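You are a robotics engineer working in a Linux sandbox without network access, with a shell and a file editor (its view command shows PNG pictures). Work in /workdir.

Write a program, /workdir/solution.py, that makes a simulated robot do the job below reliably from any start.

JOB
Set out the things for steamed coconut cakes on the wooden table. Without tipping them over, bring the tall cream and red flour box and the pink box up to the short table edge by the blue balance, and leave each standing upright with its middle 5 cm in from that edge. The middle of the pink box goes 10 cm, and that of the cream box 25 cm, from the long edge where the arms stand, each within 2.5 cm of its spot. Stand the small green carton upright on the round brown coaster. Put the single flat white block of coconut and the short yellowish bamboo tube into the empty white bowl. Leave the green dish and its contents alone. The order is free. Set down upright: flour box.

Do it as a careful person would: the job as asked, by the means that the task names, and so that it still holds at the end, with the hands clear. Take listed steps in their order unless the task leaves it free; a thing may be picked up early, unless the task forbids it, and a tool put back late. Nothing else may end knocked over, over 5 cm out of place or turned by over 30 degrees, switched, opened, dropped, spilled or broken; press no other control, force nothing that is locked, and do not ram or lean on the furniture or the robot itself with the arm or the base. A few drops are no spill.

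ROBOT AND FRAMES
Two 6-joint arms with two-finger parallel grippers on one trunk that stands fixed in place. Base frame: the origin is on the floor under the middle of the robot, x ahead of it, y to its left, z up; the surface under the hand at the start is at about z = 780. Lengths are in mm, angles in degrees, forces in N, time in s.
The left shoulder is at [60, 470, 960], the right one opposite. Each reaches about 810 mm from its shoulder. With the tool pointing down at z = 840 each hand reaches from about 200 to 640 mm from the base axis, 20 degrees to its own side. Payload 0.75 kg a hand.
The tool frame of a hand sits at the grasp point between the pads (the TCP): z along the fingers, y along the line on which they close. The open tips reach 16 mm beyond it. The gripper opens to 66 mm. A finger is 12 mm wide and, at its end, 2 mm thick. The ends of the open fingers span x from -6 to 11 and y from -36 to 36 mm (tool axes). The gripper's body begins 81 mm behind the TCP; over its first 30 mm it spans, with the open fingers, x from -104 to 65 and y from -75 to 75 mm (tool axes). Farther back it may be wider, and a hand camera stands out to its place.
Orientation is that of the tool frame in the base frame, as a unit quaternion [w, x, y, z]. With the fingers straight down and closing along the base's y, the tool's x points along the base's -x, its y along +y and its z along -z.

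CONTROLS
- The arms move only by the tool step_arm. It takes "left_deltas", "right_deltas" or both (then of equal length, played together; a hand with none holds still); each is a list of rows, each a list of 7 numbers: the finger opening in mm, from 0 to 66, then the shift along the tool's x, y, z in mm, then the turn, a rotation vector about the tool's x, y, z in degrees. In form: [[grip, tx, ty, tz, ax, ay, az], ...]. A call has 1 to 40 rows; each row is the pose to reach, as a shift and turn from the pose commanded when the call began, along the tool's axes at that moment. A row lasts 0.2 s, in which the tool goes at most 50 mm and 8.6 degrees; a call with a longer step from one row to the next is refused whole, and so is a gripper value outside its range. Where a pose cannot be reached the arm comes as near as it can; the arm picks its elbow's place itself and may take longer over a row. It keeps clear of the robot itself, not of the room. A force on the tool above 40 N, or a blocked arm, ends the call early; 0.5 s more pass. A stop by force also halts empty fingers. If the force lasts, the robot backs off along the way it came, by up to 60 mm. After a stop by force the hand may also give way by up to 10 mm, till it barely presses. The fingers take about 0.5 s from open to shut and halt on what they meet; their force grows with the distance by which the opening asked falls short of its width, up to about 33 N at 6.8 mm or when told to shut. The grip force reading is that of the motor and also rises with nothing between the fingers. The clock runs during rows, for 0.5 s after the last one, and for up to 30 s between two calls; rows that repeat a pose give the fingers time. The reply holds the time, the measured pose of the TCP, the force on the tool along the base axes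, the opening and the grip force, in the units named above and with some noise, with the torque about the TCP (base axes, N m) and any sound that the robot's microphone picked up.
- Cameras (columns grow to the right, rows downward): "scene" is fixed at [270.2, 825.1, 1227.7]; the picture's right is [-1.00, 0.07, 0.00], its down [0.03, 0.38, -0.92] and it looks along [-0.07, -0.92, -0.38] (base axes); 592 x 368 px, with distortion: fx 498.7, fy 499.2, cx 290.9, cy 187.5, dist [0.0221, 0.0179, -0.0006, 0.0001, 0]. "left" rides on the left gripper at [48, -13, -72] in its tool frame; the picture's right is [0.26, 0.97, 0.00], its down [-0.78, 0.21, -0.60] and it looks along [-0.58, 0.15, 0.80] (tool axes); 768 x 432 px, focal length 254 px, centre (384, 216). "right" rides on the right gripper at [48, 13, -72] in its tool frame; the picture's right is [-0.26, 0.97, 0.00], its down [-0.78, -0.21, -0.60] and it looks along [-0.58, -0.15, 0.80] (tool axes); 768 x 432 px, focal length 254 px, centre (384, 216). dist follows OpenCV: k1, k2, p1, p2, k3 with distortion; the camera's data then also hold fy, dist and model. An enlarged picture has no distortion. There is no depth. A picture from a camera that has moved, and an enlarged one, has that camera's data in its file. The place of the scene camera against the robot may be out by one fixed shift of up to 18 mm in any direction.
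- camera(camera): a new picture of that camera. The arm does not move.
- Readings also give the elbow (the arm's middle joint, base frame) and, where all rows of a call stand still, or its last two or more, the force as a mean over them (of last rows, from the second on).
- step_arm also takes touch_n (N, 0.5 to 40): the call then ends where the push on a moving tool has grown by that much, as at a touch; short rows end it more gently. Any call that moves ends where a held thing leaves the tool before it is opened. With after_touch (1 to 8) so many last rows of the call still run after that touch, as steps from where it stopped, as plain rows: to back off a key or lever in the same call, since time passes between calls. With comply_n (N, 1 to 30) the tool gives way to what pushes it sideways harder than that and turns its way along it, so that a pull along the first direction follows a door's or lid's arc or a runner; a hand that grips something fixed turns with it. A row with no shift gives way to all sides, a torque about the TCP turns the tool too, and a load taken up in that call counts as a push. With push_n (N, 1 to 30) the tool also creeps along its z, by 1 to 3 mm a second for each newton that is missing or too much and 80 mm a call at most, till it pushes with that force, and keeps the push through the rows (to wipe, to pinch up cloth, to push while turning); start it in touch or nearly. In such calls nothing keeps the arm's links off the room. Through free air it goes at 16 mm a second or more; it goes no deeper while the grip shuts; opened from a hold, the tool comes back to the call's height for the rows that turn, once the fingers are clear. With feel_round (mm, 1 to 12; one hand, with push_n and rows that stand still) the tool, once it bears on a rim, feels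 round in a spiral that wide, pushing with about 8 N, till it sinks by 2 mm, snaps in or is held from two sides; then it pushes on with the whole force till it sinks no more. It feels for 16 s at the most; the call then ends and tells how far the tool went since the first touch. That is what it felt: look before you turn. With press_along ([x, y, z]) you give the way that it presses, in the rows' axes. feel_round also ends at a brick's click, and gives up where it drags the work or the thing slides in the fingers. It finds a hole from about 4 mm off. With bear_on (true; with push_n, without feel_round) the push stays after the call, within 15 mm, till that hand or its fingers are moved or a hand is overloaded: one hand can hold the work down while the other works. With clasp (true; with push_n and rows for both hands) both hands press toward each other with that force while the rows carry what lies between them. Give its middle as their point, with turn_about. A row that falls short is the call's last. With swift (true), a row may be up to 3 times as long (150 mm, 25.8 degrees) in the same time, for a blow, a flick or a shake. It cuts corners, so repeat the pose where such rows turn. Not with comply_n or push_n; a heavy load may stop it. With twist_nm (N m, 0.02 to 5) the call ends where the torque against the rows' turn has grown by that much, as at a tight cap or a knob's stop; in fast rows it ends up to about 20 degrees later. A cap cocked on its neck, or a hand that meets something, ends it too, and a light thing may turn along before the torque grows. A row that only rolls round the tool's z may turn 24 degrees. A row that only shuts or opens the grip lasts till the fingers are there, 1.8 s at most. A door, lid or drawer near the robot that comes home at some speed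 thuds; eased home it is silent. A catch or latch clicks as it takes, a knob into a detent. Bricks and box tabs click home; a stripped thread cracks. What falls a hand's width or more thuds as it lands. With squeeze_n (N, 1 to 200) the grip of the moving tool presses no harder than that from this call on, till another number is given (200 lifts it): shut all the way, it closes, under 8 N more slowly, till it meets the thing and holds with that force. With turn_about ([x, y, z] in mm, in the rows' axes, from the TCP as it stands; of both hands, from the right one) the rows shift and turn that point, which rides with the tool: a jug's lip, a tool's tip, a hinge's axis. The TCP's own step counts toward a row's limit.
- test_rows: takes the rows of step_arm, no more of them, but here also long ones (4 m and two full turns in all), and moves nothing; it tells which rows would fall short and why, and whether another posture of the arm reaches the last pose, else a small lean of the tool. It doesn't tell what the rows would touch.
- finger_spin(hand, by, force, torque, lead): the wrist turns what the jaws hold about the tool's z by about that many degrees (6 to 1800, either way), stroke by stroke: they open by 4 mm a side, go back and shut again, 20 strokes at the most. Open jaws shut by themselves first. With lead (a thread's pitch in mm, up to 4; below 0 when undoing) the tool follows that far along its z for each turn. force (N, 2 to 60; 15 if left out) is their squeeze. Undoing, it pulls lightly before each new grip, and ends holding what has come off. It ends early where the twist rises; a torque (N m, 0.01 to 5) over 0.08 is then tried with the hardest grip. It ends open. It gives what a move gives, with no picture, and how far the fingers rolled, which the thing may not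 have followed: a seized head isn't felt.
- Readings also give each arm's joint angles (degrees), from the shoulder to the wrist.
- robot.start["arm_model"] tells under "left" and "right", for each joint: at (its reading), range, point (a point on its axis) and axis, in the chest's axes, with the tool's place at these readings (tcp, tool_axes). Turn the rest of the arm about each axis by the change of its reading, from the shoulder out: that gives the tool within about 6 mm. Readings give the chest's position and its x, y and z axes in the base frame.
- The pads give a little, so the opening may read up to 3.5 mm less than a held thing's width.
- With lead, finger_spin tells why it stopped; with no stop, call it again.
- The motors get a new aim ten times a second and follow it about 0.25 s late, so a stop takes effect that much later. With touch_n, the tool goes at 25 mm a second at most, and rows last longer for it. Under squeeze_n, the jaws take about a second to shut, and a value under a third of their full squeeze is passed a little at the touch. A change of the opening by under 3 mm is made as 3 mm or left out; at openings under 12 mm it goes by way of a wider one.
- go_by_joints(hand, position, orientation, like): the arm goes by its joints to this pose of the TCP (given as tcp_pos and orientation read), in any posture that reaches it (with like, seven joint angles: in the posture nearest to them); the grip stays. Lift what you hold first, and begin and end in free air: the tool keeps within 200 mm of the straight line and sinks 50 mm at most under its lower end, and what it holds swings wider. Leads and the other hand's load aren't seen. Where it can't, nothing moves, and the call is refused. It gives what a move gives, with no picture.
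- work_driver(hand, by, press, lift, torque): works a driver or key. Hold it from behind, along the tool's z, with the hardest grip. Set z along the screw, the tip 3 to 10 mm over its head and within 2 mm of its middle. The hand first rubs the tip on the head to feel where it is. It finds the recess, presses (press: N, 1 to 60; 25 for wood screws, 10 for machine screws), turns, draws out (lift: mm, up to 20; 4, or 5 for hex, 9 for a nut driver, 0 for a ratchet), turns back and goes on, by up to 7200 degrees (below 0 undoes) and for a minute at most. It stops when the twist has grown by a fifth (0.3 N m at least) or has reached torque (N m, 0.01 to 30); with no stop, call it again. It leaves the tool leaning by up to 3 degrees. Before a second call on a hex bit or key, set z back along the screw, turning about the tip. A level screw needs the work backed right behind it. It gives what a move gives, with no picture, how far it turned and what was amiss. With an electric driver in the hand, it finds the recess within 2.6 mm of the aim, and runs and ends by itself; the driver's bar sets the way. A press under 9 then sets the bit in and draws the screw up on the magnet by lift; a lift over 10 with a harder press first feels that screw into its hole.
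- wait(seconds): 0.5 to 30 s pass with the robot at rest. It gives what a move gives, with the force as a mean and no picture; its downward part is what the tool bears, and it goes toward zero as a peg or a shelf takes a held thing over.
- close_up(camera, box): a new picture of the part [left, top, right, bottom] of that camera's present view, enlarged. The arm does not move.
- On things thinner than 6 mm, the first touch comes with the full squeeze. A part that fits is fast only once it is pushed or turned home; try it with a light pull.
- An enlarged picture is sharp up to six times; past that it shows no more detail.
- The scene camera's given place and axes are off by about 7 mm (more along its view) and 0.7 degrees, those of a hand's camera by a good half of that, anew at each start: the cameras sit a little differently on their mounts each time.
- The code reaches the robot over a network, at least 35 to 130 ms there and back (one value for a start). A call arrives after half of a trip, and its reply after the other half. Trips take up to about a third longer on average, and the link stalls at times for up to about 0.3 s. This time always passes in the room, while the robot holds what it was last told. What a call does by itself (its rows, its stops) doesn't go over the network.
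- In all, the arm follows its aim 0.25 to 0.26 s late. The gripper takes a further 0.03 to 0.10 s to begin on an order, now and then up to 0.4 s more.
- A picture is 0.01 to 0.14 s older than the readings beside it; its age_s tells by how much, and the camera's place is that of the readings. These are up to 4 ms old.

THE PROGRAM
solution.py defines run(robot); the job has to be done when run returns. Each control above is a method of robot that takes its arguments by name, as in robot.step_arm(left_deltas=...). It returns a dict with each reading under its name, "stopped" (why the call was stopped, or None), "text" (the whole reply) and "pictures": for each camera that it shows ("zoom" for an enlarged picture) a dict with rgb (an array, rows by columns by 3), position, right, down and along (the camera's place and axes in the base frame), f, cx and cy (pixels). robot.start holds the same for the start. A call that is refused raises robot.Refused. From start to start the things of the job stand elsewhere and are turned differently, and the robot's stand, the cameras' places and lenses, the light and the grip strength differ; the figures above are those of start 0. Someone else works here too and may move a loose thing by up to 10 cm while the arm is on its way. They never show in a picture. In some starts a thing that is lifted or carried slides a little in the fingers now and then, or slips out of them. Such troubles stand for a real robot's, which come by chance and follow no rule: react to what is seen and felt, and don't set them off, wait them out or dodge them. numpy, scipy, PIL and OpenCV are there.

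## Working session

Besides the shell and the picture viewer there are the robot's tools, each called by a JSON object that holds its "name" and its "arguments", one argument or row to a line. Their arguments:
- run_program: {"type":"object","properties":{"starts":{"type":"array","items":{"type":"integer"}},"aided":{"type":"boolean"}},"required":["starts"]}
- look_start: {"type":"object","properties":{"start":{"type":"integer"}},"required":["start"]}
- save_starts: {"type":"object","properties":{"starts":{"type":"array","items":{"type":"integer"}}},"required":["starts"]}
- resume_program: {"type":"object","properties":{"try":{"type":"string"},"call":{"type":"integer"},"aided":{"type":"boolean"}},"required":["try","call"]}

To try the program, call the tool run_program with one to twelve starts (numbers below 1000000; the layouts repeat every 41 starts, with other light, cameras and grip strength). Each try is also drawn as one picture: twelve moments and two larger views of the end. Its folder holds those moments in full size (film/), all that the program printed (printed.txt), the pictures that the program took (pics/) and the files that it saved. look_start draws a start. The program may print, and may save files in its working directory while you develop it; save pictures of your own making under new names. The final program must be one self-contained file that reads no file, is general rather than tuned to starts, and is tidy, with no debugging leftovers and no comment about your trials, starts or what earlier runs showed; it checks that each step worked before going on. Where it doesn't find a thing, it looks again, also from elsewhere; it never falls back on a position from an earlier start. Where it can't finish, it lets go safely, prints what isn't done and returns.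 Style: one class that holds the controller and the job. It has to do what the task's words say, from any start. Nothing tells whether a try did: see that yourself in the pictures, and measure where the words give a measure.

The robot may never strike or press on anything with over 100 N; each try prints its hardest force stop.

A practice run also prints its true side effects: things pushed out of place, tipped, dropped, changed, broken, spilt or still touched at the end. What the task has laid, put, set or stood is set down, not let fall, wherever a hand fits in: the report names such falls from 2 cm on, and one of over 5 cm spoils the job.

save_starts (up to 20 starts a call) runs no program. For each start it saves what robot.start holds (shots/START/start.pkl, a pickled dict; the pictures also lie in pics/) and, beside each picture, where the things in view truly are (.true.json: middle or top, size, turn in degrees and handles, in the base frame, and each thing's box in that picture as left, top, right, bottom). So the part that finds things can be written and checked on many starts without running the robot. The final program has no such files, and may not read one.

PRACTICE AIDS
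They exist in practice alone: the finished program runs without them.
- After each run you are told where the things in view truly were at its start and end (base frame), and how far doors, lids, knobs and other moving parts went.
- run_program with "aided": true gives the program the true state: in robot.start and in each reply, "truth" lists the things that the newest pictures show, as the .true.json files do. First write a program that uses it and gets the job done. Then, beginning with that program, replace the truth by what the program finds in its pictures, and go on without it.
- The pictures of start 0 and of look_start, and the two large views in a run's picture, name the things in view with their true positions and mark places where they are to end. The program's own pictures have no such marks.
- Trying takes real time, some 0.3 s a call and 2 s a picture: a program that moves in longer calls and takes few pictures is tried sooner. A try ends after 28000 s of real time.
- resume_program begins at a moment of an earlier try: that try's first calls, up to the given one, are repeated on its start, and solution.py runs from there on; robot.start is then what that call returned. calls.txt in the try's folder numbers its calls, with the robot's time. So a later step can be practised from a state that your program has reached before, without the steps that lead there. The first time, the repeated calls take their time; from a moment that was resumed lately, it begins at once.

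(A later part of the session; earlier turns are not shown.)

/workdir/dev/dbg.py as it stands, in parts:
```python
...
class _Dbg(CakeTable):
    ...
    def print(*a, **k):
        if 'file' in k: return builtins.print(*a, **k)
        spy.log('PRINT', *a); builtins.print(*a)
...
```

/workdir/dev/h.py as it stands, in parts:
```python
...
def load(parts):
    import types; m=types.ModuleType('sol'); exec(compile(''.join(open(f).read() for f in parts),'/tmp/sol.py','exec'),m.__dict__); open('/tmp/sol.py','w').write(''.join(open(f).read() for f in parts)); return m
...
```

```bash
cd /workdir && cut -c1-260 runs/013_start2/log.txt | sed -n 1,75p
```

```text
[26 32]   map pink box [ 317.  -343.7  845. ] err[-1.  -0.7  0. ]/-0 [4.05, 0.95]
[26 32]   map flour box [ 553.6 -344.4  869.9] err[-0.4 -0.4 -0.1]/0 [3.21, 0.63]
[26 32]   map carton [ 580.8 -251.4  834.9] err[-0.2 -0.4 -0.1]/-0 [4.6, 0.84]
[26 32]   map bowl [464.1 -51.6 815.2] err[-0.9 -0.6 -0.8] [5.87, 0.92]
[26 32]   map dish [656.4  85.9 795. ]  [4.0, 0.87]
[26 32]   map tray [418.2 295.7 795. ] err[-1.8 -1.3 -1. ] [4.24, 0.95]
[26 32]   map steamer [ 778.9 -170.7  780. ]  [3.92, 0.84]
[26 32]   map table [ 245.9 -399.4  779.9]  [2.61, 0.82]
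[26 32]   map tube [282.2 -38.2 815.1] err[-0.8 -0.2  0.1] [4.26, 0.88]
[26 32]   map coconut [294.5 106.4 787.9] err[-1.5 -0.6 -0.1]/1 [4.0, 0.78]
[26 32]   map coaster [ 344.5 -223.5  782.9] err[-1.5 -0.5 -0.1] [4.04, 0.84]
[26 32] PICK pink box right [ 317.  -343.7  882.2   -0.2    0. ] -> [ 345.9 -349.4  882.2    0.     0. ] table w40.0 c0
[29 46]   look r [ 316.4 -345.2  974.9   -0.5   -0.1] res [-0.4 -0.1  0.6  0.  -0.2 -0. ] | pink box err[-1.9 -0.8  0. ]/-0  | pink1.0:0.99 
[32 48]   look r [ 317.2 -344.4  938.2   -0.5   -0.1] res [ 0.   0.2  0.5  0.  -0.2  0.1] | pink box err[-1.9 -0.8  0. ]/-0  | pink1.0:0.99 
[35 54]   grip 0 -> 39.5 13.7 [ 314.2 -344.   882.2    0.3   -0.2]
[39 57]   look r [ 344.4 -349.1  905.4    0.    -0.5] res [ 0.4  0.1  0.1 -0.  -0.1  0. ] | table  | held err[-0.8 -0.9 -0.7]/0 TILT1 w39.5 |  
[56 71]   lowered [ -0.4  -0.6 -44.5  -0.1   0.2] [3.3, 1.4, 23.9]
[56 71] PRINT Trouble: nothing bears the pink box.
[61 77]   look r [ 316.7 -344.3  906.3   -0.1   -0.1] res [-0.  -0.3  0.3  0.1 -0.  -0.1] | None  | held err[ -1.3  -1.4 -43.8]/-0 w39.5 | pink1.0:0.35 flou0.2:0.06 coas1.0:0.49 
[76 89]   lowered [  0.4  -0.8 -43.7  -0.1   0.3] [2.7, -1.7, 12.8]
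[76 89] PRINT Trouble: nothing bears the pink box.
[77 90]   lowered [  0.5   0.2 -44.3   0.3   0.1] [1.0, -2.9, 31.9]
[77 90] PRINT Trouble: nothing bears the pink box.
[78 91]   grip 56.0 -> 56.4 0.0 [ 316.5 -343.7  836.8   -0.     0.5]
[80 95]   grip 66.0 -> 66.0 0.0 [ 314.2 -341.5  925.7   -0.2    0. ]
[82 96]   look r [ 314.3 -340.9  926.1   -0.1    0.1] res [-0.1  0.2  0.2 -0.1 -0.   0. ] | pink box err[-1.8 -0.9 -0. ]/0  | pink1.0:0.98 
[82 96] PICK pink box right [ 317.2 -343.9  882.     0.2    0. ] -> [ 345.9 -349.7  882.1    0.     0. ] table w40.0 c0
[85 99]   look r [ 316.9 -343.8  974.7    0.4    0.1] res [-0.6 -0.   0.1  0.  -0.   0.1] | pink box err[-2.1 -1.   0. ]/0  | pink1.0:0.98 
[88 101]   look r [ 319.  -344.6  939.6    0.5    0.1] res [-0.1 -0.1  0.2 -0.  -0.1  0. ] | pink box err[-1.9 -1.2  0. ]/0  | pink1.0:0.99 
[91 106]   grip 0 -> 39.5 12.1 [ 316.5 -345.   880.2    0.1   -0.1]
[95 110]   look r [ 345.7 -349.7  904.4    0.2   -0.3] res [ 0.4  0.4  0.   0.  -0.1 -0. ] | table  | held err[-0.9 -0.6 -0.8]/0 TILT1 w39.5 |  
[103 117]   lowered [ 0.2  0.9 -0.7  0.1  0.4] [-4.0, -0.7, 2.0]
[104 118]   grip 56.0 -> 56.4 0.0 [ 345.2 -349.   879.    -0.3   -0.1]
[106 121]   grip 66.0 -> 66.0 0.1 [ 344.8 -347.9  973.6   -0.2    0.2]
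[108 122]   look r [ 344.5 -348.3  974.    -0.1    0.2] res [-0.1 -0.2  0.1 -0.  -0.   0. ] | pink box err[-2.1 -1.3  0. ]/0  | pink1.0:0.98 
[108 122] PICK flour box right [ 554.3 -344.8  932.     0.1    0. ] -> [ 495.9 -349.8  932.1    0.     0. ] table w55.0 c4
[111 126]   look r [ 555.  -342.6 1027.7    0.4    0.1] res [-0.1  0.3  0.8  0.  -0.1 -0. ] | flour box err[-0.2 -0.2 -0. ]/0  | flou0.9:0.97 
[114 128]   look r [ 557.1 -345.1  991.5    0.6    0.3] res [ 0.4  0.2  0.4 -0.1 -0.  -0. ] | flour box err[-0.1 -0.6 -0. ]/-0  | flou0.9:0.95 dish0.2:0.50 
[117 134]   grip 0 -> 54.1 12.9 [ 554.6 -344.2  929.8    0.2   -0.5]
[121 138]   look r [ 496.6 -350.   952.8    0.    -0.6] res [ 0.1 -0.  -0.1  0.   0.  -0. ] | table  | held err[-0.1 -0.6 -0. ]/0 w54.1 |  
[129 144]   lowered [-0.4 -1.8 -1.3  0.2 -0. ] [-15.2, -3.3, -2.8]
[130 145]   grip 66.0 -> 66.0 0.0 [ 496.2 -351.6  928.1    0.2   -0.7]
[132 149]   grip 66.0 -> 66.0 0.0 [ 497.7 -352.1 1023.2    0.2   -0.3]
[134 150]   look r [ 497.9 -351.8 1024.5    0.1   -0.3] res [-0.1  0.2  0.5  0.  -0.1 -0. ] | flour box err[-0.9 -0.3 -0. ]/0  | flou0.9:0.95 
[134 150] PICK carton right [ 581.4 -252.1  864.9   93.1    5. ] -> [ 344.2 -224.   871.    78.1    5. ] coaster w55.0 c12
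[137 155]   look r [ 525.9 -307.8 1012.3   46.5    1.1] res [ 0.5  0.4 -0.8 -0.1  0.2  0. ] | carton err[-0.5 -0.5 -0.1]/1  | cart1.0:0.90 
[140 159]   look r [ 582.8 -261.1  954.6   92.9    4.9] res [ 0.3 -0.8 -0.3 -0.1  0.1  0.1] | carton err[-0.7 -0.6 -0.1]/0  | cart1.0:0.97 
[143 161]   look r [ 581.3 -256.5  917.5   93.6    5.1] res [ 0.2 -0.5 -0.5 -0.1  0.1 -0. ] | carton err[-0.9 -0.6 -0.1]/1  | cart1.0:0.97 
[146 166]   grip 0 -> 54.9 13.1 [ 579.4 -253.1  863.6   93.4    5. ]
[150 171]   look r [ 513.  -210.9  883.7   79.6    4.5] res [ 0.3 -1.   0.2 -0.2 -0.1 -0.1] | coaster err[-2.8 -1.7 -0. ] | held err[-1.6 -1.8  1. ]/1 w54.9 | coas0.2:0.95 
[153 175]   look r [ 420.3 -225.3  897.6   74.2    4.8] res [-0.3 -0.2  0.6 -0.2  0.1 -0.1] | coaster err[-3.3 -0.6 -0. ] | held err[-2.3 -1.   1.8]/0 w54.9 | coas0.7:0.99 
[156 178]   look r [ 344.7 -225.8  887.    77.9    4.8] res [-0.8  0.3  0.  -0.2  0.2 -0.3] | coaster err[-3.4  0.3 -0.1] | held err[-3.1 -0.5  1.3]/-0 w54.9 | coco0.3:0.63 coas0.5:0.98 
[163 184]   lowered [ 1.8  1.1  0.1 -0.4  0.5] [-3.3, -3.8, 5.7]
[164 186]   grip 66.0 -> 65.8 0.0 [ 344.1 -222.9  870.2   77.6    5.4]
[166 189]   grip 66.0 -> 65.8 0.0 [ 339.4 -229.4  958.9   77.2    5.4]
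[168 190]   look r [ 339.7 -229.1  960.3   77.3    5.5] res [-0.7  0.5  0.8 -0.2  0.1 -0.2] | carton err[-2.2  0.  -0. ]/-0  | cart1.0:0.98 
[168 190] PICK coconut right [292.8 105.2 799.1  37.7  15. ] -> [462.3 -52.5 814.2  37.7  15. ] bowl w40.0 c11
[171 196]   look r [312.4 -68.5 905.4  57.7  10. ] res [-0.2 -0.1 -1.4 -0.2  0.  -0. ] | coconut err[-2.  -0.5 -0.1]/1  |  
[174 199]   look r [282.3  92.5 856.9  38.   14.4] res [ 0.2 -0.7 -1.  -0.4  0.3 -0.1] | coconut err[-0.9 -0.9 -0.1]/0  | coco1.0:0.83 
[177 202]   look r [288.4 102.8 824.2  37.3  14.7] res [ 0.5 -0.6 -0.8 -0.3  0.1 -0.1] | coconut err[-0.4 -0.8 -0.2]/0  | coco1.0:0.88 
[180 206]   grip 0 -> 39.5 9.4 [295.7 104.8 800.3  37.6  15.6]
[184 212]   HOLD coconut [-3.9  0.   1.3] [-0.  4. -0.]
[184 212]   look r [347.7  40.5 847.8  40.4  15.5] res [-0.1 -0.5 -0.8 -0.1  0.1 -0.1] | bowl err[-0.2  0.4 -0.3] | held err[ 1.4  1.7 -0.9]/0 w39.5 | bowl0.4:0.81 
[187 215]   look r [401.3   1.1 903.8  45.3  16.1] res [-0.1 -0.3 -1.4  0.   0.1 -0. ] | bowl err[-1.1 -0.4 -0.3] | held err[ 1.8  2.7 -1.9]/0 w39.5 | bowl0.5:1.00 
[190 218]   look r [463.8 -51.6 887.2  37.8  15.5] res [ 0.1 -0.  -0.8  0.   0.  -0. ] | bowl err[-1.2 -0.7 -0.3] | held err[ 1.7  1.4 -1.5]/-0 w39.5 | bowl0.4:1.00 
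[199 227]   lowered [ 1.1  0.5 -1.   0.   0.4] [-7.4, -10.3, 2.7]
[200 228]   grip 56.0 -> 55.4 0.1 [461.1 -56.2 814.4  37.3  19.9]
[202 231]   grip 66.0 -> 65.8 0.0 [431.8 -76.1 905.9  37.8  19.6]
[204 232]   look r [432.5 -77.5 906.1  37.9  19.5] res [ 1.  -1.3 -0.6  0.   0.1  0.1] | coconut err[ 3.  -0.1  0. ]/1  |  
[204 232]   inbowl coconut [0.0, 0.0]
[204 232] LOOKFOR coconut
[207 236]   look r [ 320.5  -11.2 1058.6   16.2   17.7] res [-0.2 -0.3 -1.  -0.   0.1 -0.1] | None   | coas0.3:0.69 
[210 239]   look r [ 397.1 -125.6 1073.5   41.7    7.8] res [-0.  -0.1 -0.6 -0.   0.   0.1] | None   |  
[214 246]   look l [ 409.4   84.6 1061.5  -45.5   14.1] res [ 0.   0.8  0.4 -0.1  0.1 -0.1] | None   |  
[218 253]   look r [ 396.7 -115.2 1067.5   31.8   17.5] res [ 0.1  0.1 -1.   0.1 -0.1  0. ] | None   |  
```

```bash
cd /workdir && cat dev/tape.py; python3 dev/tape.py 013_start2 right 36 57 2>&1 | cut -c1-220; grep -h "inbowl" runs/013_*/log.txt
```

```text
import sys; sys.path.insert(0,'dev')
from h import *
S=load(sorted(glob.glob('src/*.py')))
def replay(run,side):
    st=int(run.split('start')[1]); start=pickle.load(open(f'shots/{st%41}/start.pkl','rb'))
    model=start['arm_model'][side]; pts=np.array(model['point']+[model['tcp']])+start['chest position']
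    arm=S.Record(shoulder=pts[1],links=S.norm(np.diff(pts[1::2],axis=0)))
    def rd(o):
        w,x,y,z=o[side+'_orientation']; return np.array(o[side+'_tcp_pos']),S.Rotation.from_quat([x,y,z,w]).as_matrix()
    P,R=rd(start); out=[]
    for i,(k,kw,o) in enumerate(pickle.load(open(run+'/tape.pkl','rb')),1):
        if k=='camera': continue
        rows=kw.get(side+'_deltas')
        if rows:
            r=np.array(rows[-1]); P,R=P+R@r[1:4],R@S.turned(r[4:])
        p,a=rd(o)
        if rows and (o['stopped'] or 'out of reach' in o['text']): P,R=p,a
        out.append(S.Record(i=i,k=k,n=len(rows or []),P=P,p=p,cj=S.inverse(arm,P,R)[0],j=S.inverse(arm,p,a)[0],o=o,kw=kw))
    return out
if __name__=='__main__':
    np.set_printoptions(precision=2); side=sys.argv[2]; last=None
    for e in replay(sys.argv[1],side):
        if int(sys.argv[3])<=e.i<=int(sys.argv[4]): print(e.i,e.k[:4],e.n,'p',e.p.round(1),'cmd-p',(e.P-e.p).round(1),'dcmd',e.cj-last.cj,'lag',e.cj-e.j,np.round(e.o[side+'_force']))
        last=e
Traceback (most recent call last):
  File "/workdir/dev/tape.py", line 22, in <module>
    for e in replay(sys.argv[1],side):
             ~~~~~~^^^^^^^^^^^^^^^^^^
  File "/workdir/dev/tape.py", line 11, in replay
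    for i,(k,kw,o) in enumerate(pickle.load(open(run+'/tape.pkl','rb')),1):
                                            ~~~~^^^^^^^^^^^^^^^^^^^^^^
FileNotFoundError: [Errno 2] No such file or directory: '013_start2/tape.pkl'
[179 224]   inbowl coconut [0.0, 0.0]
[222 276]   inbowl tube [0.57, 0.98]
[159 197]   inbowl coconut [0.0, 0.0]
[204 257]   inbowl tube [0.59, 0.95]
[162 198]   inbowl coconut [0.0, 0.0]
[211 273]   inbowl tube [0.62, 0.96]
[146 181]   inbowl coconut [0.0, 0.0]
[191 241]   inbowl tube [0.6, 0.97]
[151 189]   inbowl coconut [0.0, 0.0]
[199 256]   inbowl tube [0.56, 0.98]
[204 232]   inbowl coconut [0.0, 0.0]
[251 297]   inbowl tube [0.6, 0.91]
[156 187]   inbowl coconut [0.0, 0.0]
[203 250]   inbowl tube [0.62, 0.97]
[152 186]   inbowl coconut [0.0, 0.0]
[194 241]   inbowl tube [0.67, 0.95]
[155 182]   inbowl coconut [0.0, 0.0]
[201 237]   inbowl tube [0.69, 0.97]
[146 185]   inbowl coconut [0.0, 0.0]
[189 249]   inbowl tube [0.57, 0.95]
```

```bash
cd /workdir && grep -n -A14 "PICK coconut" runs/013_start10/log.txt | cut -c1-250 | head -60; echo; grep -A22 "PICK carton" runs/013_start14/log.txt | cut -c1-250 | head -50
```

```text
45:[120 142] PICK coconut left [ 316.4  258.4  799.4 -131.6   -5. ] -> [386.1 101.2 814.5 -86.6  -5. ] bowl w40.0 c12
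46-[124 152]   look l [ 259.8  312.8 1026.3  -49.    -4.5] res [ 0.2  0.6  0.1 -0.  -0.   0. ] | coconut err[-2.8  2.9 -0.1]/2  | coco1.0:0.83 
47-[127 156]   look l [285.4 280.  942.7 -90.5  -5. ] res [ 0.7  0.6  0.3  0.1  0.1 -0. ] | coconut err[-2.6  3.4 -0.1]/1  | dish0.5:0.67 coco1.0:0.85 coas0.2:0.55 
48-[130 159]   look l [ 312.1  252.9  861.1 -131.7   -5. ] res [ 0.7  0.5  0.2 -0.1 -0.   0. ] | coconut err[-0.   3.2  0. ]/-1  | dish0.3:0.68 coco0.6:0.81 MOVED ['coconut']
49-[130 159] PRINT Trouble: something has been moved.
50:[130 159] PICK coconut left [ 242.   232.1  799.4 -137.7   10. ] -> [386.2 103.1 814.4 -92.7  10. ] bowl w40.0 c12
51-[133 164]   look l [ 251.6  237.2  861.7 -138.1   10. ] res [ 0.6  0.1 -0.1  0.   0.1  0.1] | coconut err[-0.6  2.8 -0. ]/-1  | coco1.0:0.86 
52-[136 167]   look l [ 244.4  235.4  825.6 -138.    10. ] res [ 0.5 -0.2  0.7 -0.  -0.1  0. ] | coconut err[-0.7  2.  -0.1]/-1  | coco1.0:0.92 
53-[139 175]   grip 0 -> 51.4 2.4 [ 240.3  231.8  799.2 -137.5   10. ]
54-[140 177]   grip 66.0 -> 65.8 0.0 [ 240.3  231.5  799.3 -137.4   10.1]
55-[140 177] PRINT Trouble: the fingers have missed the coconut.
56-[142 180]   grip 66.0 -> 65.8 0.1 [ 250.2  239.6  859.9 -137.2   10.2]
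57-[144 181]   look l [ 250.6  239.5  859.6 -137.    10.4] res [ 0.5 -0.1  0.1 -0.   0.1  0.1] | coconut err[-1.   2.5 -0.1]/-0  | coco1.0:0.91 
58:[144 181] PICK coconut left [ 240.   232.5  799.3 -137.2   10. ] -> [386.1 103.1 814.4 -92.2  10. ] bowl w40.0 c13
59-[147 186]   look l [ 248.2  239.9  860.  -137.1    9.8] res [ 0.4 -0.  -0.   0.1  0.1  0. ] | coconut err[-1.   2.5 -0.1]/-0  | coco1.0:0.86 
60-[150 188]   look l [ 242.2  233.9  826.  -137.1    9.8] res [ 0.3 -0.   0.7 -0.  -0.1 -0. ] | coconut err[-1.2  1.9 -0.2]/-0  | coco1.0:0.92 
61-[153 196]   grip 0 -> 39.8 10.0 [ 239.6  230.9  799.  -137.2   10.2]
62-[157 201]   HOLD coconut [-2.6 -0.   3.5] [ 0. -1.  0.]
63-[157 201]   look l [ 265.8  186.4  853.4 -118.4    9.8] res [-0.   0.4 -0.6  0.  -0.1  0.1] | bowl err[-1.7  0.7 -0.5] | held err[-2.9  0.1 -3.8]/-0 TILT1 w39.7 | bowl0.4:0.91 
64-[160 205]   HOLD coconut [-0.1  0.   6.1] [0. 0. 0.]
65-[160 205]   look l [ 324.4  142.9  895.7 -103.3   10.1] res [ 0.7 -0.1 -0.5  0.2  0.1 -0. ] | bowl err[-1.3  1.8 -0.5] | held err[-1.9 -1.9 -5.5]/-0 TILT3 w39.4 | bowl0.5:0.98 dish0.2:0.36 
66-[163 208]   look l [382.5 102.1 888.9 -91.9  10.1] res [-0.3  0.2 -0.7 -0.  -0.1 -0. ] | bowl err[-1.7  2.  -0.5] | held err[-1.6 -0.9 -5.3]/0 TILT3 w39.4 | bowl0.5:0.99 dish0.2:0.49 
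67-[174 218]   lowered [ 1.5 -1.3 -6.5 -0.1  0.2] [-11.8, 12.3, 6.5]
68-[175 220]   grip 56.0 -> 56.3 0.0 [386.8 105.2 816.7 -92.3   9.3]
69-[177 223]   grip 66.0 -> 65.9 0.0 [388.3 122.8 912.9 -92.3   9.5]
70-[179 224]   look l [388.4 122.5 913.2 -92.2   9.6] res [-0.3  0.  -0.7 -0.1 -0.1  0.1] | coconut err[-1.1 -1.4  0. ]/-0  | dish0.4:0.60 
71-[179 224]   inbowl coconut [0.0, 0.0]
72-[179 224] LOOKFOR coconut

[79 99] PICK carton right [ 566.  -137.3  864.6   46.2   15. ] -> [ 427.9 -145.3  870.8   46.2   15. ] coaster w55.0 c6
[82 103]   look r [ 524.9 -262.9  986.6   25.9    8.6] res [ 0.5  0.6 -0.4 -0.   0.1 -0.1] | carton err[-2.  -0.2 -0.1]/1  | cart0.5:0.98 
[85 106]   look r [ 551.9 -153.6  952.7   46.8   15.2] res [ 1.3 -0.8 -0.6 -0.   0.2  0.1] | carton err[-2.2 -1.7 -0.2]/1  | cart1.0:0.95 
[88 109]   look r [ 556.  -147.   918.9   46.    14.5] res [ 0.6  0.2 -0.4 -0.2  0.3  0.2] | carton err[-3.  -0.7 -0.2]/1  | cart1.0:0.98 
[91 113]   grip 0 -> 54.9 13.1 [ 567.9 -137.5  863.6   46.1   15.2]
[95 119]   HOLD carton [ 5.6  0.  21.3] [-0.  1. -0.]
[95 119]   look r [ 489.3 -145.7  891.    46.4   14.7] res [ 0.7  0.1 -1.  -0.3  0.3 -0. ] | coaster err[-3.9 -1.7  0.1] | held err[-1.4  0.6 -1.8]/0 w54.9 | coas0.3:0.98 MOVED ['coaster', 'carton']
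[99 125]   look r [ 417.  -149.4  907.7   46.2   15.8] res [ 0.3 -0.5 -0.9 -0.3  0.3 -0. ] | coaster err[-3.8 -1.4  0.1] | held err[-1.3 -0.2 -1.1]/0 TILT1 w54.9 | coas0.3:0.98 
[107 132]   lowered [ 1.4  1.7 -1.5  0.1  0.8] [-0.5, -0.6, 4.1]
[108 133]   grip 66.0 -> 65.8 0.0 [ 417.1 -145.5  890.    46.3   16.6]
[110 137]   grip 66.0 -> 65.8 0.0 [ 400.3 -164.9  978.6   46.2   16.7]
[112 138]   look r [ 400.4 -164.2  979.4   46.2   16.8] res [ 0.3  0.  -0.6 -0.2  0.2 -0. ] | carton err[-3.1 -1.2 -0. ]/-0  | cart1.0:0.97 
[112 138] PICK coconut left [478.7 142.6 799.1 -79.   15. ] -> [487.5  16.  814.2 -64.   15. ] bowl w40.0 c11
[116 147]   look l [354.7 248.1 992.5 -41.3   5.4] res [-0.1 -0.3 -0.2  0.   0.1 -0. ] | coconut err[-1.4  2.2 -0.1]/0  | dish1.0:0.68 coco1.0:0.70 
[119 151]   look l [470.3 156.5 857.  -79.5  14.9] res [ 0.7  0.4 -0.5  0.1  0.1 -0.1] | coconut err[-2.7  2.7 -0.2]/-0  | coco1.0:0.81 MOVED ['dish']
[119 151] PRINT Trouble: something has been moved.
[119 151] PICK coconut left [476.9 144.7 799.1 -79.1  15. ] -> [487.4  15.9 814.2 -64.1  15. ] bowl w40.0 c11
[122 156]   look l [474.9 160.2 859.2 -79.1  15.3] res [ 0.6  0.5 -0.5  0.1  0.1  0. ] | coconut err[-2.6  3.  -0.2]/-0  | coco1.0:0.84 
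[125 159]   look l [475.  151.  824.1 -79.5  15.2] res [ 0.3  0.  -0.4  0.   0.  -0. ] | coconut err[-2.4  3.  -0.3]/-1  | coco1.0:0.80 
[128 164]   grip 0 -> 39.5 10.2 [477.3 143.9 798.2 -79.3  15. ]
[132 169]   HOLD coconut [-4.6 -0.   2.4] [-0.  5.  0.]
[132 169]   look l [459.3 159.1 873.2 -60.1  14.7] res [-0.2  0.4  0.1  0.2 -0.1  0.1] | bowl err[-1.3  0.1 -0.5] | held err[-0.6 -1.  -0.4]/-0 w39.5 | bowl0.3:0.82 
[135 172]   look l [470.4  89.4 897.8 -65.5  15.1] res [ 0.4  0.6  0.4 -0.2  0.1  0.1] | bowl err[-1.1 -0.6 -0.5] | held err[-1.2 -1.  -0.7]/-1 w39.5 | bowl0.4:0.98 
```

```bash
cd /workdir && python3 dev/tape.py runs/013_start2 right 36 57 2>&1 | cut -c1-220;  python3 dev/tape.py runs/013_start2 right 96 104 2>&1 | cut -c1-220; python3 - <<'E'
import pickle
t=pickle.load(open('runs/013_start10/tape.pkl','rb'))
for i in (137,138,139,140,151,152,153):
    k,kw,o=t[i-1]; print(i,k,{a:(b if 'delt' not in a else len(b)) for a,b in kw.items()},o['clock'],o['left_tcp_pos'],o['left_force'],o['left_gripper_width'],o['left_gripper_force'])
print(t[138][2]['text'][:900])
t=pickle.load(open('runs/013_start2/tape.pkl','rb'))
for i in range(35,58):
    k,kw,o=t[i-1]
    if k!='camera': print(i,o['right_gripper_width'],o['right_gripper_force'],end=' | ')
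E
```

```text
36 step 4 p [ 314.9 -341.2  902.6] cmd-p [2.7 3.1 7.5] dcmd [ 0.08 -4.31 -2.95 -0.12  5.62  0.15] lag [ 0.08 -0.94 -0.62  0.41  0.29 -0.25] [  0.  -1. -12.]
37 step 2 p [ 344.9 -345.9  904.4] cmd-p [ 2.4  1.1 -0.4] dcmd [-3.76  5.65 -5.13  0.43  0.77 -3.51] lag [-0.11  0.59 -0.61  0.22  0.17 -0.09] [-12.  -5.  -4.]
38 wait 0 p [ 345.7 -345.7  904.4] cmd-p [ 1.6  0.9 -0.4] dcmd [0. 0. 0. 0. 0. 0.] lag [-0.02  0.48 -0.48  0.09  0.2   0.07] [-12.  -4.  -5.]
40 step 1 p [ 346.  -346.   904.7] cmd-p [-0.   0.6  6.7] dcmd [ 0.19 -1.86  0.59 -0.35 -0.15  0.35] lag [ 0.01 -1.39  0.2   0.18 -0.05 -0.1 ] [ 4.  1. -9.]
41 step 1 p [ 345.9 -345.2  901.1] cmd-p [-2.2 -1.  -3.9] dcmd [-0.04  1.81  1.    0.13 -1.6  -0.27] lag [-0.12  0.37  0.41  0.2  -0.17 -0.27] [4. 1. 5.]
42 step 1 p [ 344.9 -346.1  895.9] cmd-p [-1.8 -1.7 -4.5] dcmd [-0.2   0.79  0.36 -0.04 -0.59 -0.13] lag [-0.18  0.53  0.37  0.05 -0.18 -0.18] [2. 2. 5.]
43 step 1 p [ 345.1 -346.7  890.5] cmd-p [-1.9 -1.2 -4.1] dcmd [ 0.04  0.6   0.43 -0.14 -1.03  0.16] lag [-0.02  0.52  0.3  -0.12 -0.1   0.13] [2. 2. 6.]
44 step 1 p [ 345.  -346.8  885.6] cmd-p [-2.1 -0.1 -4.2] dcmd [ 0.26  0.63  0.4  -0.11 -1.04  0.3 ] lag [ 0.25  0.59  0.24 -0.25 -0.13  0.47] [3. 1. 6.]
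45 step 1 p [ 344.5 -346.7  880.8] cmd-p [-1.7  0.7 -4.4] dcmd [ 0.25  0.66  0.35 -0.12 -1.02  0.22] lag [ 0.09  0.46  0.46  0.33 -0.71 -0.25] [ 0. -1.  8.]
46 step 1 p [ 346.3 -346.   879.1] cmd-p [-2.6 -0.5 -7.6] dcmd [-0.46  0.5   0.54  0.64 -1.43 -0.74] lag [-0.3   0.95  0.59  0.83 -0.8  -0.82] [ 0.  0. 18.]
47 step 1 p [ 347.  -346.2  877.3] cmd-p [ -4.1  -0.8 -10.1] dcmd [-0.19  0.61  0.28  0.33 -0.54 -0.41] lag [-0.22  1.37  0.66  0.79 -0.7  -0.73] [-0.  0. 19.]
48 step 1 p [ 347.6 -346.1  874.2] cmd-p [ -6.4  -0.7 -11.4] dcmd [ 0.15  0.65  0.23  0.04 -0.34 -0.01] lag [ 0.12  1.52  0.78  0.47 -0.45 -0.43] [ 2. -3. 20.]
49 step 1 p [ 347.6 -346.   870.4] cmd-p [ -8.6  -0.5 -12.2] dcmd [ 0.44  0.61  0.34 -0.44 -0.43  0.42] lag [ 0.26  1.54  0.97  0.59 -0.31 -0.41] [ 4. -1. 19.]
50 step 1 p [ 346.8 -345.7  866.1] cmd-p [-10.   -0.8 -12.6] dcmd [-0.03  0.55  0.45  0.38 -0.62 -0.19] lag [ 0.23  1.59  1.01  0.75 -0.08 -0.46] [ 6. -1. 20.]
51 step 1 p [ 345.9 -345.6  861.6] cmd-p [-10.4  -1.6 -12.9] dcmd [-0.05  0.64  0.37  0.07 -0.68 -0.01] lag [ 0.15  1.5   1.24  0.71 -0.36 -0.42] [ 7.  1. 20.]
52 step 1 p [ 344.9 -345.6  856.9] cmd-p [ -9.8  -2.7 -13. ] dcmd [-0.1   0.55  0.5  -0.07 -1.09  0.05] lag [ 0.04  1.57  1.19  0.48 -0.37 -0.36] [ 5.  2. 20.]
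53 step 1 p [ 344.4 -345.8  850.8] cmd-p [ -8.9  -3.8 -11.7] dcmd [-0.12  0.71  0.3  -0.29 -1.02  0.04] lag [-0.02  1.4   1.13  0.03 -0.36 -0.02] [ 4.  3. 20.]
54 step 1 p [ 344.4 -346.5  845.4] cmd-p [ -8.2  -3.8 -11.5] dcmd [-0.01  0.75  0.33 -0.31 -1.25  0.3 ] lag [-0.    1.44  1.02 -0.1  -0.4   0.19] [ 3.  4. 20.]
55 step 1 p [ 344.7 -346.9  840.4] cmd-p [ -7.8  -3.3 -11.5] dcmd [ 0.03  0.81  0.21 -0.12 -1.15  0.16] lag [ 0.11  1.36  1.17 -0.22 -0.85  0.57] [ 2.  2. 19.]
56 step 1 p [ 345.1 -347.   836.7] cmd-p [ -8.   -2.4 -12.7] dcmd [ 0.18  0.69  0.36 -0.11 -1.38  0.32] lag [ 0.12  1.69  1.03  0.15 -0.89  0.03] [ 3.  1. 24.]
57 step 9 p [ 340.8 -349.1  894.4] cmd-p [3.4 2.7 9.9] dcmd [ -0.21 -10.72  -5.87   0.17  14.52  -0.12] lag [ 0.18 -1.32 -0.64  0.05  0.36  0.08] [ -1.  -2. -12.]
96 step 1 p [ 348.  -346.8  903.4] cmd-p [-0.9  1.9  0.9] dcmd [ 0.27 -0.74  0.57 -0.24 -0.43  0.55] lag [ 0.44 -0.28  0.15 -0.1  -0.18  0.35] [4. 1. 0.]
97 step 1 p [ 347.7 -346.5  899.2] cmd-p [-3.7  1.7 -4.7] dcmd [ 0.25  1.08  0.9  -0.01 -1.13 -0.38] lag [ 0.6   0.43  0.54 -0.07 -0.34  0.09] [3. 1. 5.]
98 step 1 p [ 346.3 -345.8  893.9] cmd-p [-3.1  1.  -4.2] dcmd [ 0.04  0.49  0.51  0.05 -0.89 -0.15] lag [ 0.4   0.35  0.54 -0.01 -0.4  -0.06] [3. 1. 5.]
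99 step 1 p [ 346.4 -345.7  889.1] cmd-p [-2.5 -0.5 -4.4] dcmd [-0.33  0.55  0.49  0.08 -1.14 -0.13] lag [ 0.01  0.44  0.47  0.17 -0.32 -0.06] [3. 2. 6.]
100 step 1 p [ 346.8 -347.1  883.7] cmd-p [-2.5 -0.1 -4. ] dcmd [-0.32  0.64  0.36  0.23 -0.93 -0.04] lag [-0.02  0.27  0.6   0.34 -0.56  0.  ] [0. 1. 3.]
101 step 1 p [ 346.9 -346.5  878.6] cmd-p [-2.7 -0.1 -3.9] dcmd [ 0.07  0.53  0.53  0.13 -1.28  0.06] lag [ 0.08  0.38  0.44  0.22 -0.28  0.14] [4. 2. 8.]
102 step 1 p [ 347.2 -345.7  878.2] cmd-p [-3.1 -0.9 -8.5] dcmd [ 0.11  0.71  0.3  -0.19 -0.87  0.15] lag [ 0.08  1.08  0.64  0.01 -0.78  0.32] [-5. -3. 14.]
103 step 1 p [ 347.1 -345.7  878.3] cmd-p [-2.9 -0.9 -3.6] dcmd [-0.11 -0.71 -0.3   0.19  0.87 -0.15] lag [-0.04  0.4   0.33  0.2   0.07  0.16] [-4. -1.  2.]
104 step 2 p [ 346.8 -345.8  877.9] cmd-p [-2.6 -0.8 -3.2] dcmd [0. 0. 0. 0. 0. 0.] lag [ 0.05  0.23  0.47  0.03 -0.21 -0.01] [2. 0. 4.]
137 step_arm {'left_deltas': 3} 168.2 [240.7, 227.8, 800.3] [3.3, -2.2, 6.9] 65.9 0.1
138 step_arm {'left_deltas': 1} 169.0 [240.6, 227.4, 797.1] [-0.2, 4.1, 13.5] 65.3 0.0
139 step_arm {'left_deltas': 2, 'squeeze_n': 11} 174.9 [239.8, 227.6, 797.3] [-2.6, 4.6, 10.7] 51.4 2.4
140 step_arm {'left_deltas': 2} 177.3 [239.8, 227.4, 797.4] [-1.7, 2.7, -0.7] 65.8 0.0
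151 step_arm {'left_deltas': 3} 189.7 [238.8, 226.8, 801.3] [2.8, -2.4, 6.2] 65.8 0.2
152 step_arm {'left_deltas': 1} 190.5 [238.7, 226.7, 797.3] [1.5, -1.6, 9.1] 65.4 0.1
153 step_arm {'left_deltas': 2, 'squeeze_n': 11} 196.3 [239.2, 226.5, 797.0] [-0.8, 0.6, 11.3] 39.8 10.0
clock: 174.9
left_tcp_pos: [239.8, 227.6, 797.3]
left_orientation: [0.036, 0.925, 0.37, -0.079]
left_force: [-2.6, 4.6, 10.7]
left_mean force: [1.9, 1.3, 14.9]
left_moment: [0.28, 0.04, -0.01]
left_gripper_width: 51.4
left_gripper_force: 2.4
left_joint angles: [46.8, 12.9, 0.0, 131.9, 17.2, 35.8, -103.6]
left_elbow: [146.0, 379.1, 1239.3]
right_tcp_pos: [229.5, -355.4, 1130.5]
right_orientation: [-0.036, -0.044, 0.998, 0.023]
right_force: [2.8, 2.1, -0.3]
right_mean force: [3.13, 1.77, 0.09]
right_moment: [-0.02, -0.09, -0.02]
right_gripper_width: 65.8
right_gripper_force: 0.0
right_joint angles: [29.9, -26.0, 0.0, 101.8, 4.4, 106.7, 26.0]
right_elbow: [-8.0, -509.2, 1255.9]
left joints allow a turn about the tool's z of: [70.0, -280.0]
chest position: [0.0, 0.1, 960.0]
chest axes: [[1.0, 0.0, 0.0001], [0.0, 1.0, -0.0001], [-0.0001, 0.0001, 1.0]]
35 39.5 13.7 | 36 39.5 12.8 | 37 39.5 12.9 | 38 39.5 12.5 | 40 39.5 12.9 | 41 39.5 13.4 | 42 39.5 12.7 | 43 39.5 12.3 | 44 39.5 12.9 | 45 39.5 12.4 | 46 39.5 13.4 | 47 39.5 13.3 | 48 39.8 13.0 | 49 39.5 13.7 | 50 39.5 13.7 | 51 39.5 13.7 | 52 39.5 13.5 | 53 39.5 13.3 | 54 39.5 13.6 | 55 39.5 13.6 | 56 39.5 12.8 | 57 39.5 13.0 | 
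```

```bash
cd /workdir && cat dev/mont.py; python3 dev/mont.py 3 runs/013_start10/o179.jpg runs/013_start11/o159.jpg runs/013_start12/o162.jpg runs/013_start13/o146.jpg runs/013_start14/o151.jpg runs/013_start2/o204.jpg runs/013_start10/o222.jpg runs/013_start11/o204.jpg runs/013_start12/o211.jpg
```

```text
import sys,cv2,numpy as np
cols=int(sys.argv[1]); ims=[cv2.imread(f) for f in sys.argv[2:]]
h=max(i.shape[0] for i in ims); w=max(i.shape[1] for i in ims)
ims=[cv2.copyMakeBorder(i,0,h-i.shape[0],0,w-i.shape[1],0) for i in ims]
while len(ims)%cols: ims.append(ims[0]*0)
cv2.imwrite('/workdir/view/a.png',np.vstack([np.hstack(ims[i:i+cols]) for i in range(0,len(ims),cols)]))
```

View /workdir/view/a.png

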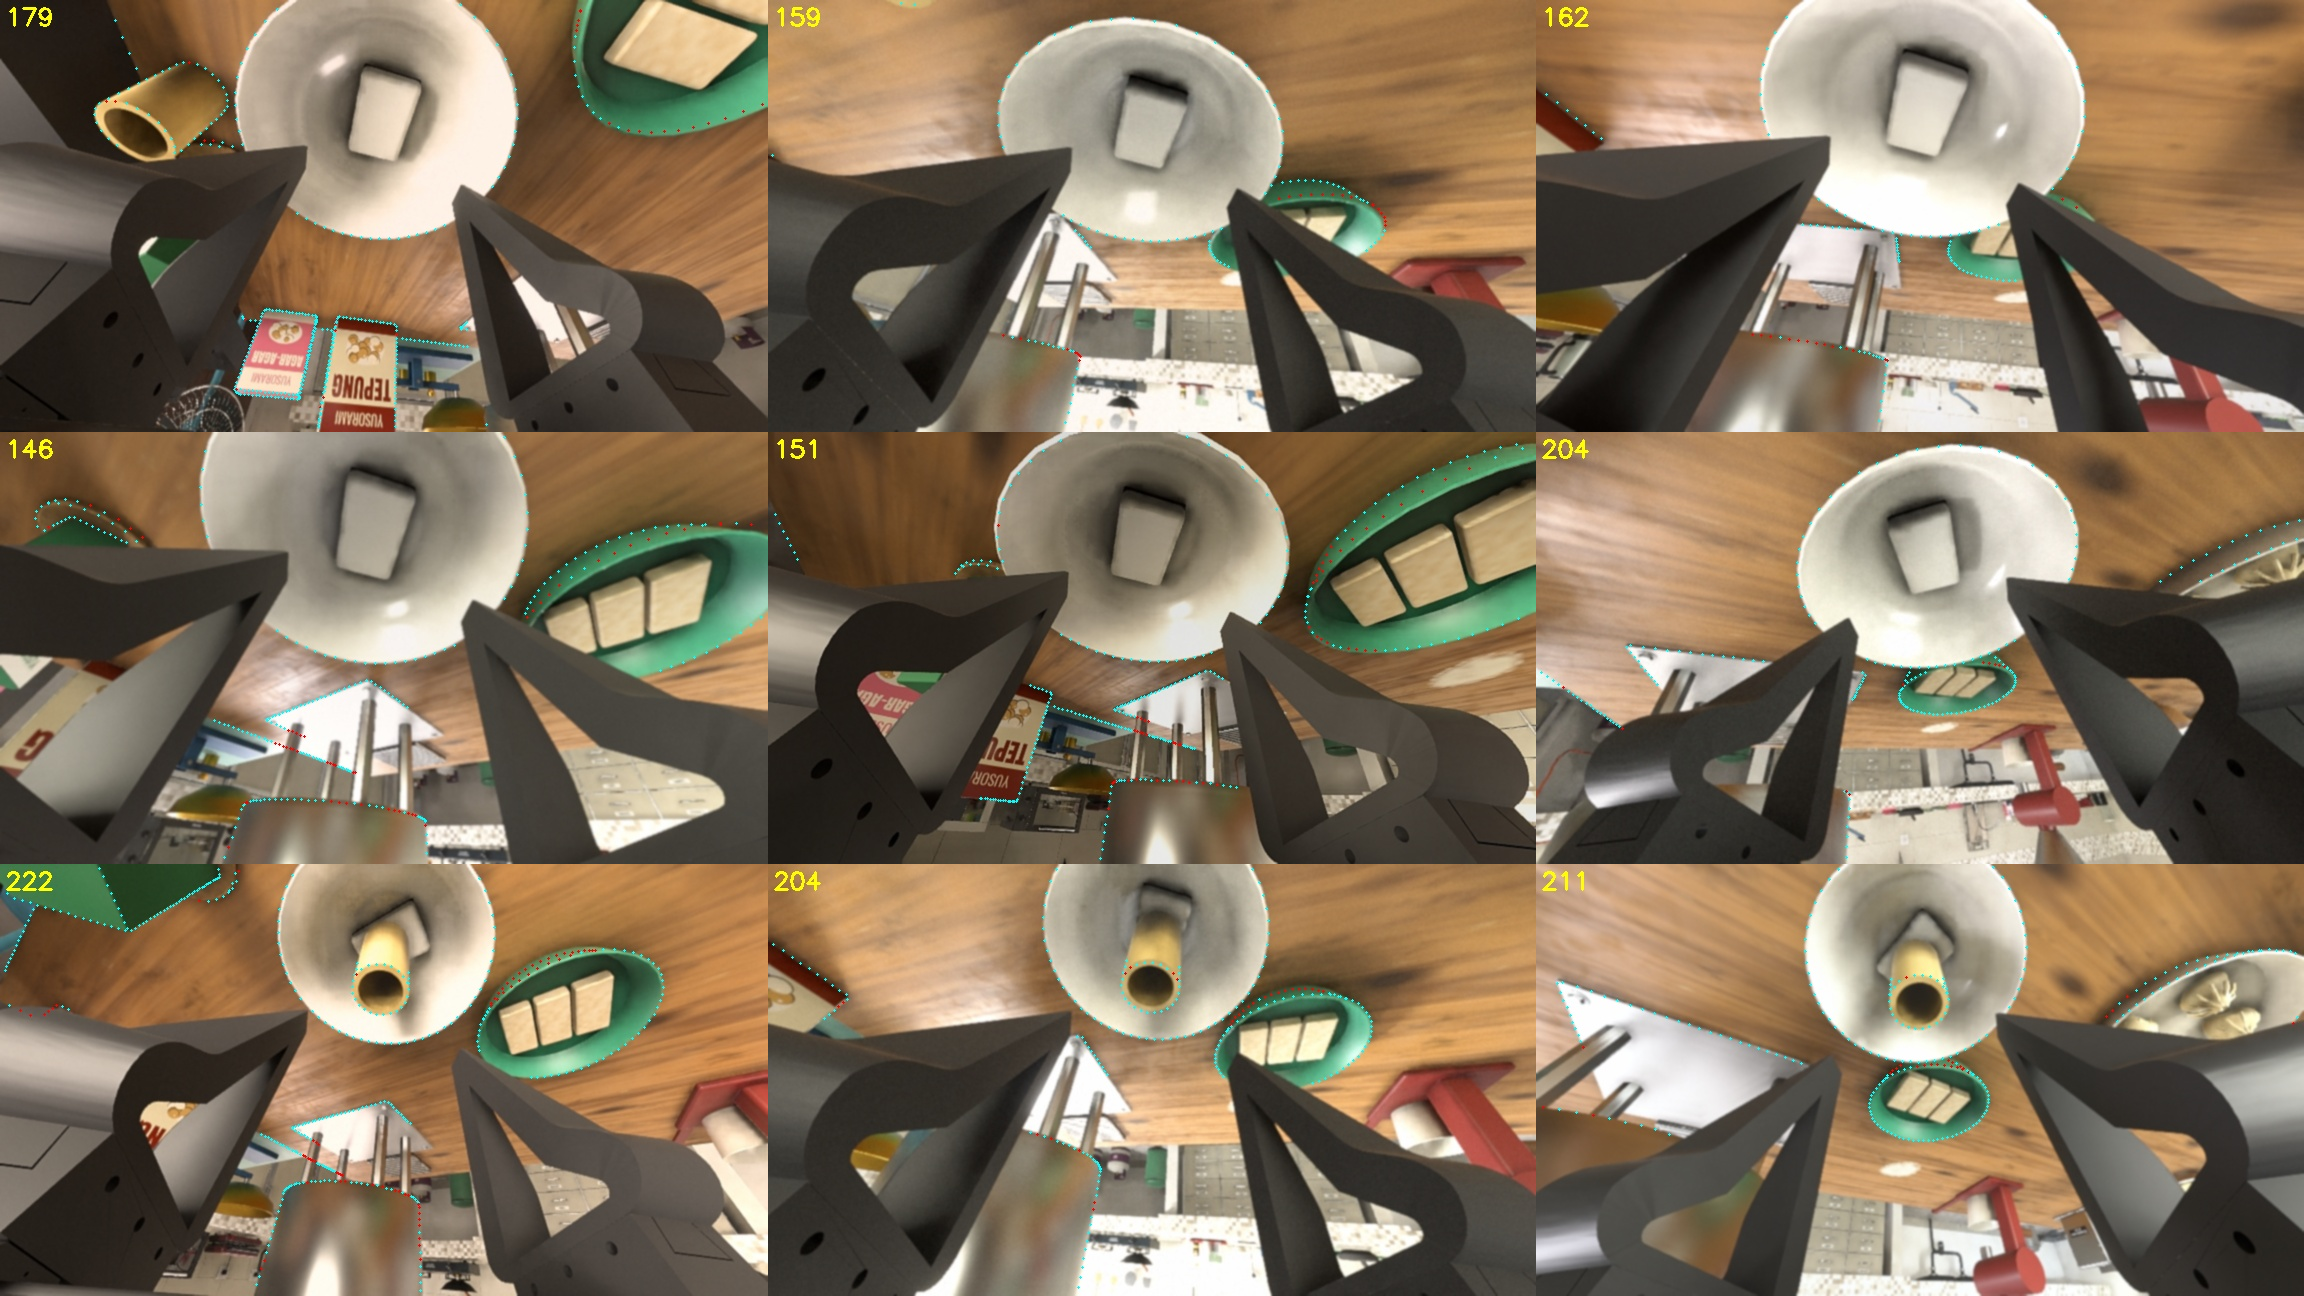

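```bash
cd /workdir && for d in runs/013_*; do echo "$d: $(grep -h -E 'HOLD|MOVED' $d/log.txt | sed -E 's/.*(HOLD.*|MOVED.*)/\1/' | tr '\n' ';' | cut -c1-420)"; done; grep -h "lowered" runs/013_*/log.txt | awk '{$1="";$2="";print}' | cut -c1-60 | paste - - | head -30; grep -h END runs/013_*/log.txt | sed 's/.*cpu/cpu/' | tr '\n' ' '
```

```text
runs/013_start10: HOLD carton [0.9 0.  1.9] [0. 1. 0.];MOVED ['coconut'];HOLD coconut [-2.6 -0.   3.5] [ 0. -1.  0.];HOLD coconut [-0.1  0.   6.1] [0. 0. 0.];
runs/013_start11: HOLD carton [ 1.  -0.   4.1] [ 0. -1.  0.];MOVED ['coconut'];HOLD coconut [-4.1 -0.  -8.1] [  0. -12.  -0.];MOVED ['coconut'];HOLD coconut [ 1.   0.  11.3] [ 0. 11.  0.];MOVED ['coconut'];HOLD tube [2.1 0.  5.6] [ 0. -2.  0.];
runs/013_start12: HOLD coconut [-4.7  0.   3.4] [-0.  3. -0.];HOLD tube [-1.5 -0.  -0.8] [-0. -1.  0.];
runs/013_start13: HOLD carton [-1.7 -0.  -0.4] [0. 1. 0.];MOVED ['coconut'];HOLD coconut [-4.  -0.   2.7] [0. 3. 0.];
runs/013_start14: HOLD carton [ 5.6  0.  21.3] [-0.  1. -0.];MOVED ['coaster', 'carton'];MOVED ['dish'];HOLD coconut [-4.6 -0.   2.4] [-0.  5.  0.];
runs/013_start2: HOLD coconut [-3.9  0.   1.3] [-0.  4. -0.];HOLD tube [ 5.3 -0.  14.2] [0. 1. 0.];MOVED ['tube'];
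runs/013_start6: 
runs/013_start7: HOLD coconut [-5.1 -0.   2.6] [-0.  4. -0.];
runs/013_start8: HOLD carton [-1.2 -0.  -5.9] [ 0.  1. -0.];HOLD coconut [-4.4 -0.   4.4] [-0.  3. -0.];
runs/013_start9: HOLD coconut [-3.2  0.  -0.1] [-0.  4.  0.];
  lowered [ 1.5 0.2 -2.9 0. 0.7] [-9.3, -4.5, 8.7]	  lowered [ 1.5 0.4 -0.5 -0.3 0.5] [-8.9, -2.3, 1.8]
  lowered [ 1.3 0.8 -0.6 -0.2 0.2] [-1.3, -0.1, 5.5]	  lowered [ 1.5 -1.3 -6.5 -0.1 0.2] [-11.8, 12.3, 6.5]
  lowered [ 1.1 -1.2 -0.9 -0.2 0.6] [-2.0, 1.2, 7.6]	  lowered [ 1.1 0.5 -1.4 0.3 0.7] [2.0, 3.0, -1.0]
  lowered [ 0.4 1.1 -0.4 0.3 0.5] [-8.7, -0.5, 3.5]	  lowered [ 1.1 0.9 1.2 -0.7 0.4] [-2.0, -0.8, 4.0]
  lowered [ 1.6 -0.1 -2.4 0.2 0.1] [-3.7, 3.9, 4.7]	  lowered [ 0.9 0.1 -4.9 -0. 0.4] [-14.8, 13.2, 1.9]
  lowered [ 1. -0.2 -0.4 -0. 0.4] [-3.0, -2.4, 0.3]	  lowered [ 1. 0.1 -1.2 0. 0.5] [-6.7, -1.8, 5.4]
  lowered [ 1.6 1.6 -1.6 0.3 0.9] [2.2, -4.2, 4.7]	  lowered [ 1.9 -1.9 -2.3 -0.1 0.8] [0.3, -2.1, 4.1]
  lowered [ 1.1 0.4 -3.2 -0. 0.5] [-5.6, -8.2, 5.9]	  lowered [ 0.2 0.4 -0.9 0.3 0.3] [0.7, 2.3, 5.9]
  lowered [ 0.1 0.4 -0.8 0.1 0.3] [1.2, 0.0, 3.9]	  lowered [2.1 0.5 0.8 0.3 0.9] [3.3, 4.4, 3.6]
  lowered [ 1.1 -0.7 -3. 0. 0.6] [8.8, -11.0, 8.8]	  lowered [ 0.7 0.2 -2.2 -0. 0.3] [-10.3, 10.3, 2.5]
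  lowered [ 0.8 1. -0.7 0.1 0.4] [-3.4, 0.4, 0.1]	  lowered [ 0.6 1.5 -1.6 0.3 0.5] [-3.7, 1.0, 5.6]
  lowered [ 1.4 1.7 -1.5 0.1 0.8] [-0.5, -0.6, 4.1]	  lowered [-0.7 -1.2 0.3 0.1 0.2] [2.1, -0.2, 3.9]
  lowered [ 1. -0.5 -5. 0. 0.5] [12.0, -10.5, 9.1]	  lowered [ -0.4 -0.6 -44.5 -0.1 0.2] [3.3, 1.4, 23.9]
  lowered [ 0.4 -0.8 -43.7 -0.1 0.3] [2.7, -1.7, 12.8]	  lowered [ 0.5 0.2 -44.3 0.3 0.1] [1.0, -2.9, 31.9]
  lowered [ 0.2 0.9 -0.7 0.1 0.4] [-4.0, -0.7, 2.0]	  lowered [-0.4 -1.8 -1.3 0.2 -0. ] [-15.2, -3.3, -2.8]
  lowered [ 1.8 1.1 0.1 -0.4 0.5] [-3.3, -3.8, 5.7]	  lowered [ 1.1 0.5 -1. 0. 0.4] [-7.4, -10.3, 2.7]
  lowered [0.6 1. 1.2 0.2 0.3] [-4.2, -5.5, 3.8]	  lowered [ 1. 0.7 -1.3 0.1 0.5] [-5.9, -2.1, 2.7]
  lowered [ 0.2 -0.5 -0.7 -0. -0.1] [-1.3, 1.1, 3.3]	  lowered [ 2.1 -0.3 0.1 0. 0.8] [5.1, 5.3, 8.2]
  lowered [ 1.3 -0.7 -2. 0.2 -0. ] [8.5, -9.0, 8.1]	  lowered [ 0. 0.3 -0. 0.2 0.3] [-3.6, 5.1, 5.5]
  lowered [ 0.6 0.7 -2.6 0.1 0.8] [2.6, -1.9, 8.3]	  lowered [ 0.1 1.3 -0.9 0.1 0.7] [2.5, 2.9, 7.9]
  lowered [ 0.2 1.3 -1.5 0.6 0.5] [-4.0, -4.1, 2.0]	  lowered [ 0.6 -0.2 -2. -0.1 0.2] [-10.6, 10.2, 4.9]
  lowered [ 0.7 -0.5 -0.6 0. 0.2] [-2.8, 4.6, 3.3]	  lowered [ 1.5 0.3 -1.1 0.1 0.6] [-0.6, 0.1, -1.0]
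  lowered [ 0.4 1. -0.2 0.2 0.5] [-1.0, -0.7, 4.4]	  lowered [ 1.5 -0. 2.4 0.2 0.4] [2.1, 0.4, 0.4]
  lowered [ 0.9 2.5 -4.5 -0.1 0.8] [-1.5, -1.7, 5.4]	  lowered [ 0.8 0.8 -3. 0.1 0.6] [0.4, 0.4, 8.8]
  lowered [ 1.3 -0.3 -0.5 0.4 0.8] [0.2, 2.1, 2.3]	  lowered [ 0.9 0.2 -0.8 0.3 0.5] [-0.7, 0.6, 6.0]
  lowered [ 1.3 0.8 -0.3 0.2 0.5] [-3.6, -1.7, 4.5]	  lowered [ 1. 0.1 -0.2 -0. -0.1] [-6.6, -8.9, 3.3]
  lowered [ 1.9 -0.1 0.2 -0.2 0.4] [-3.6, -3.0, 2.2]	
cpu 39 cpu 39 cpu 37 cpu 32 cpu 41 cpu 37 cpu 31 cpu 30 cpu 37 cpu 38 
```

```bash
cd /workdir && grep -B1 -A1 "HOLD coconut" runs/013_start11/log.txt | cut -c1-230; n=$(grep "HOLD coconut" runs/013_start11/log.txt | sed -E 's/^\[([0-9]+) .*/\1/'); m=$(grep "HOLD coconut" runs/013_start9/log.txt | sed -E 's/^\[([0-9]+) .*/\1/'); k=$(grep "HOLD coconut" runs/013_start8/log.txt | sed -E 's/^\[([0-9]+) .*/\1/'); python3 dev/mont.py 2 $(for i in $n; do echo runs/013_start11/o$i.jpg; done) runs/013_start9/o$m.jpg runs/013_start8/o$k.jpg
```

```text
[135 170]   grip 0 -> 39.5 8.9 [396.9  71.9 798.9 -13.5  19.9]
[139 175]   HOLD coconut [-4.1 -0.  -8.1] [  0. -12.  -0.]
[139 175]   look l [409.2  73.3 893.6 -29.7  20. ] res [ 0.3  0.1  0.2 -0.1 -0.  -0. ] | bowl err[ 3.3 -0.1 -0.5] | held err[0.4 1.6 8.7]/-1 w39.5 | coco1.0:0.61 MOVED ['coconut']
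[142 179]   HOLD coconut [ 1.   0.  11.3] [ 0. 11.  0.]
[142 179]   look l [463.8  69.  890.5 -33.   17.8] res [ 0.   0.2 -0.2 -0.1 -0.1 -0.1] | bowl err[ 3.5  0.7 -0.5] | held err[ 2.8 -0.5 -1.9]/-1 TILT2 w39.5 | bowl0.7:0.96 MOVED ['coconut']
```

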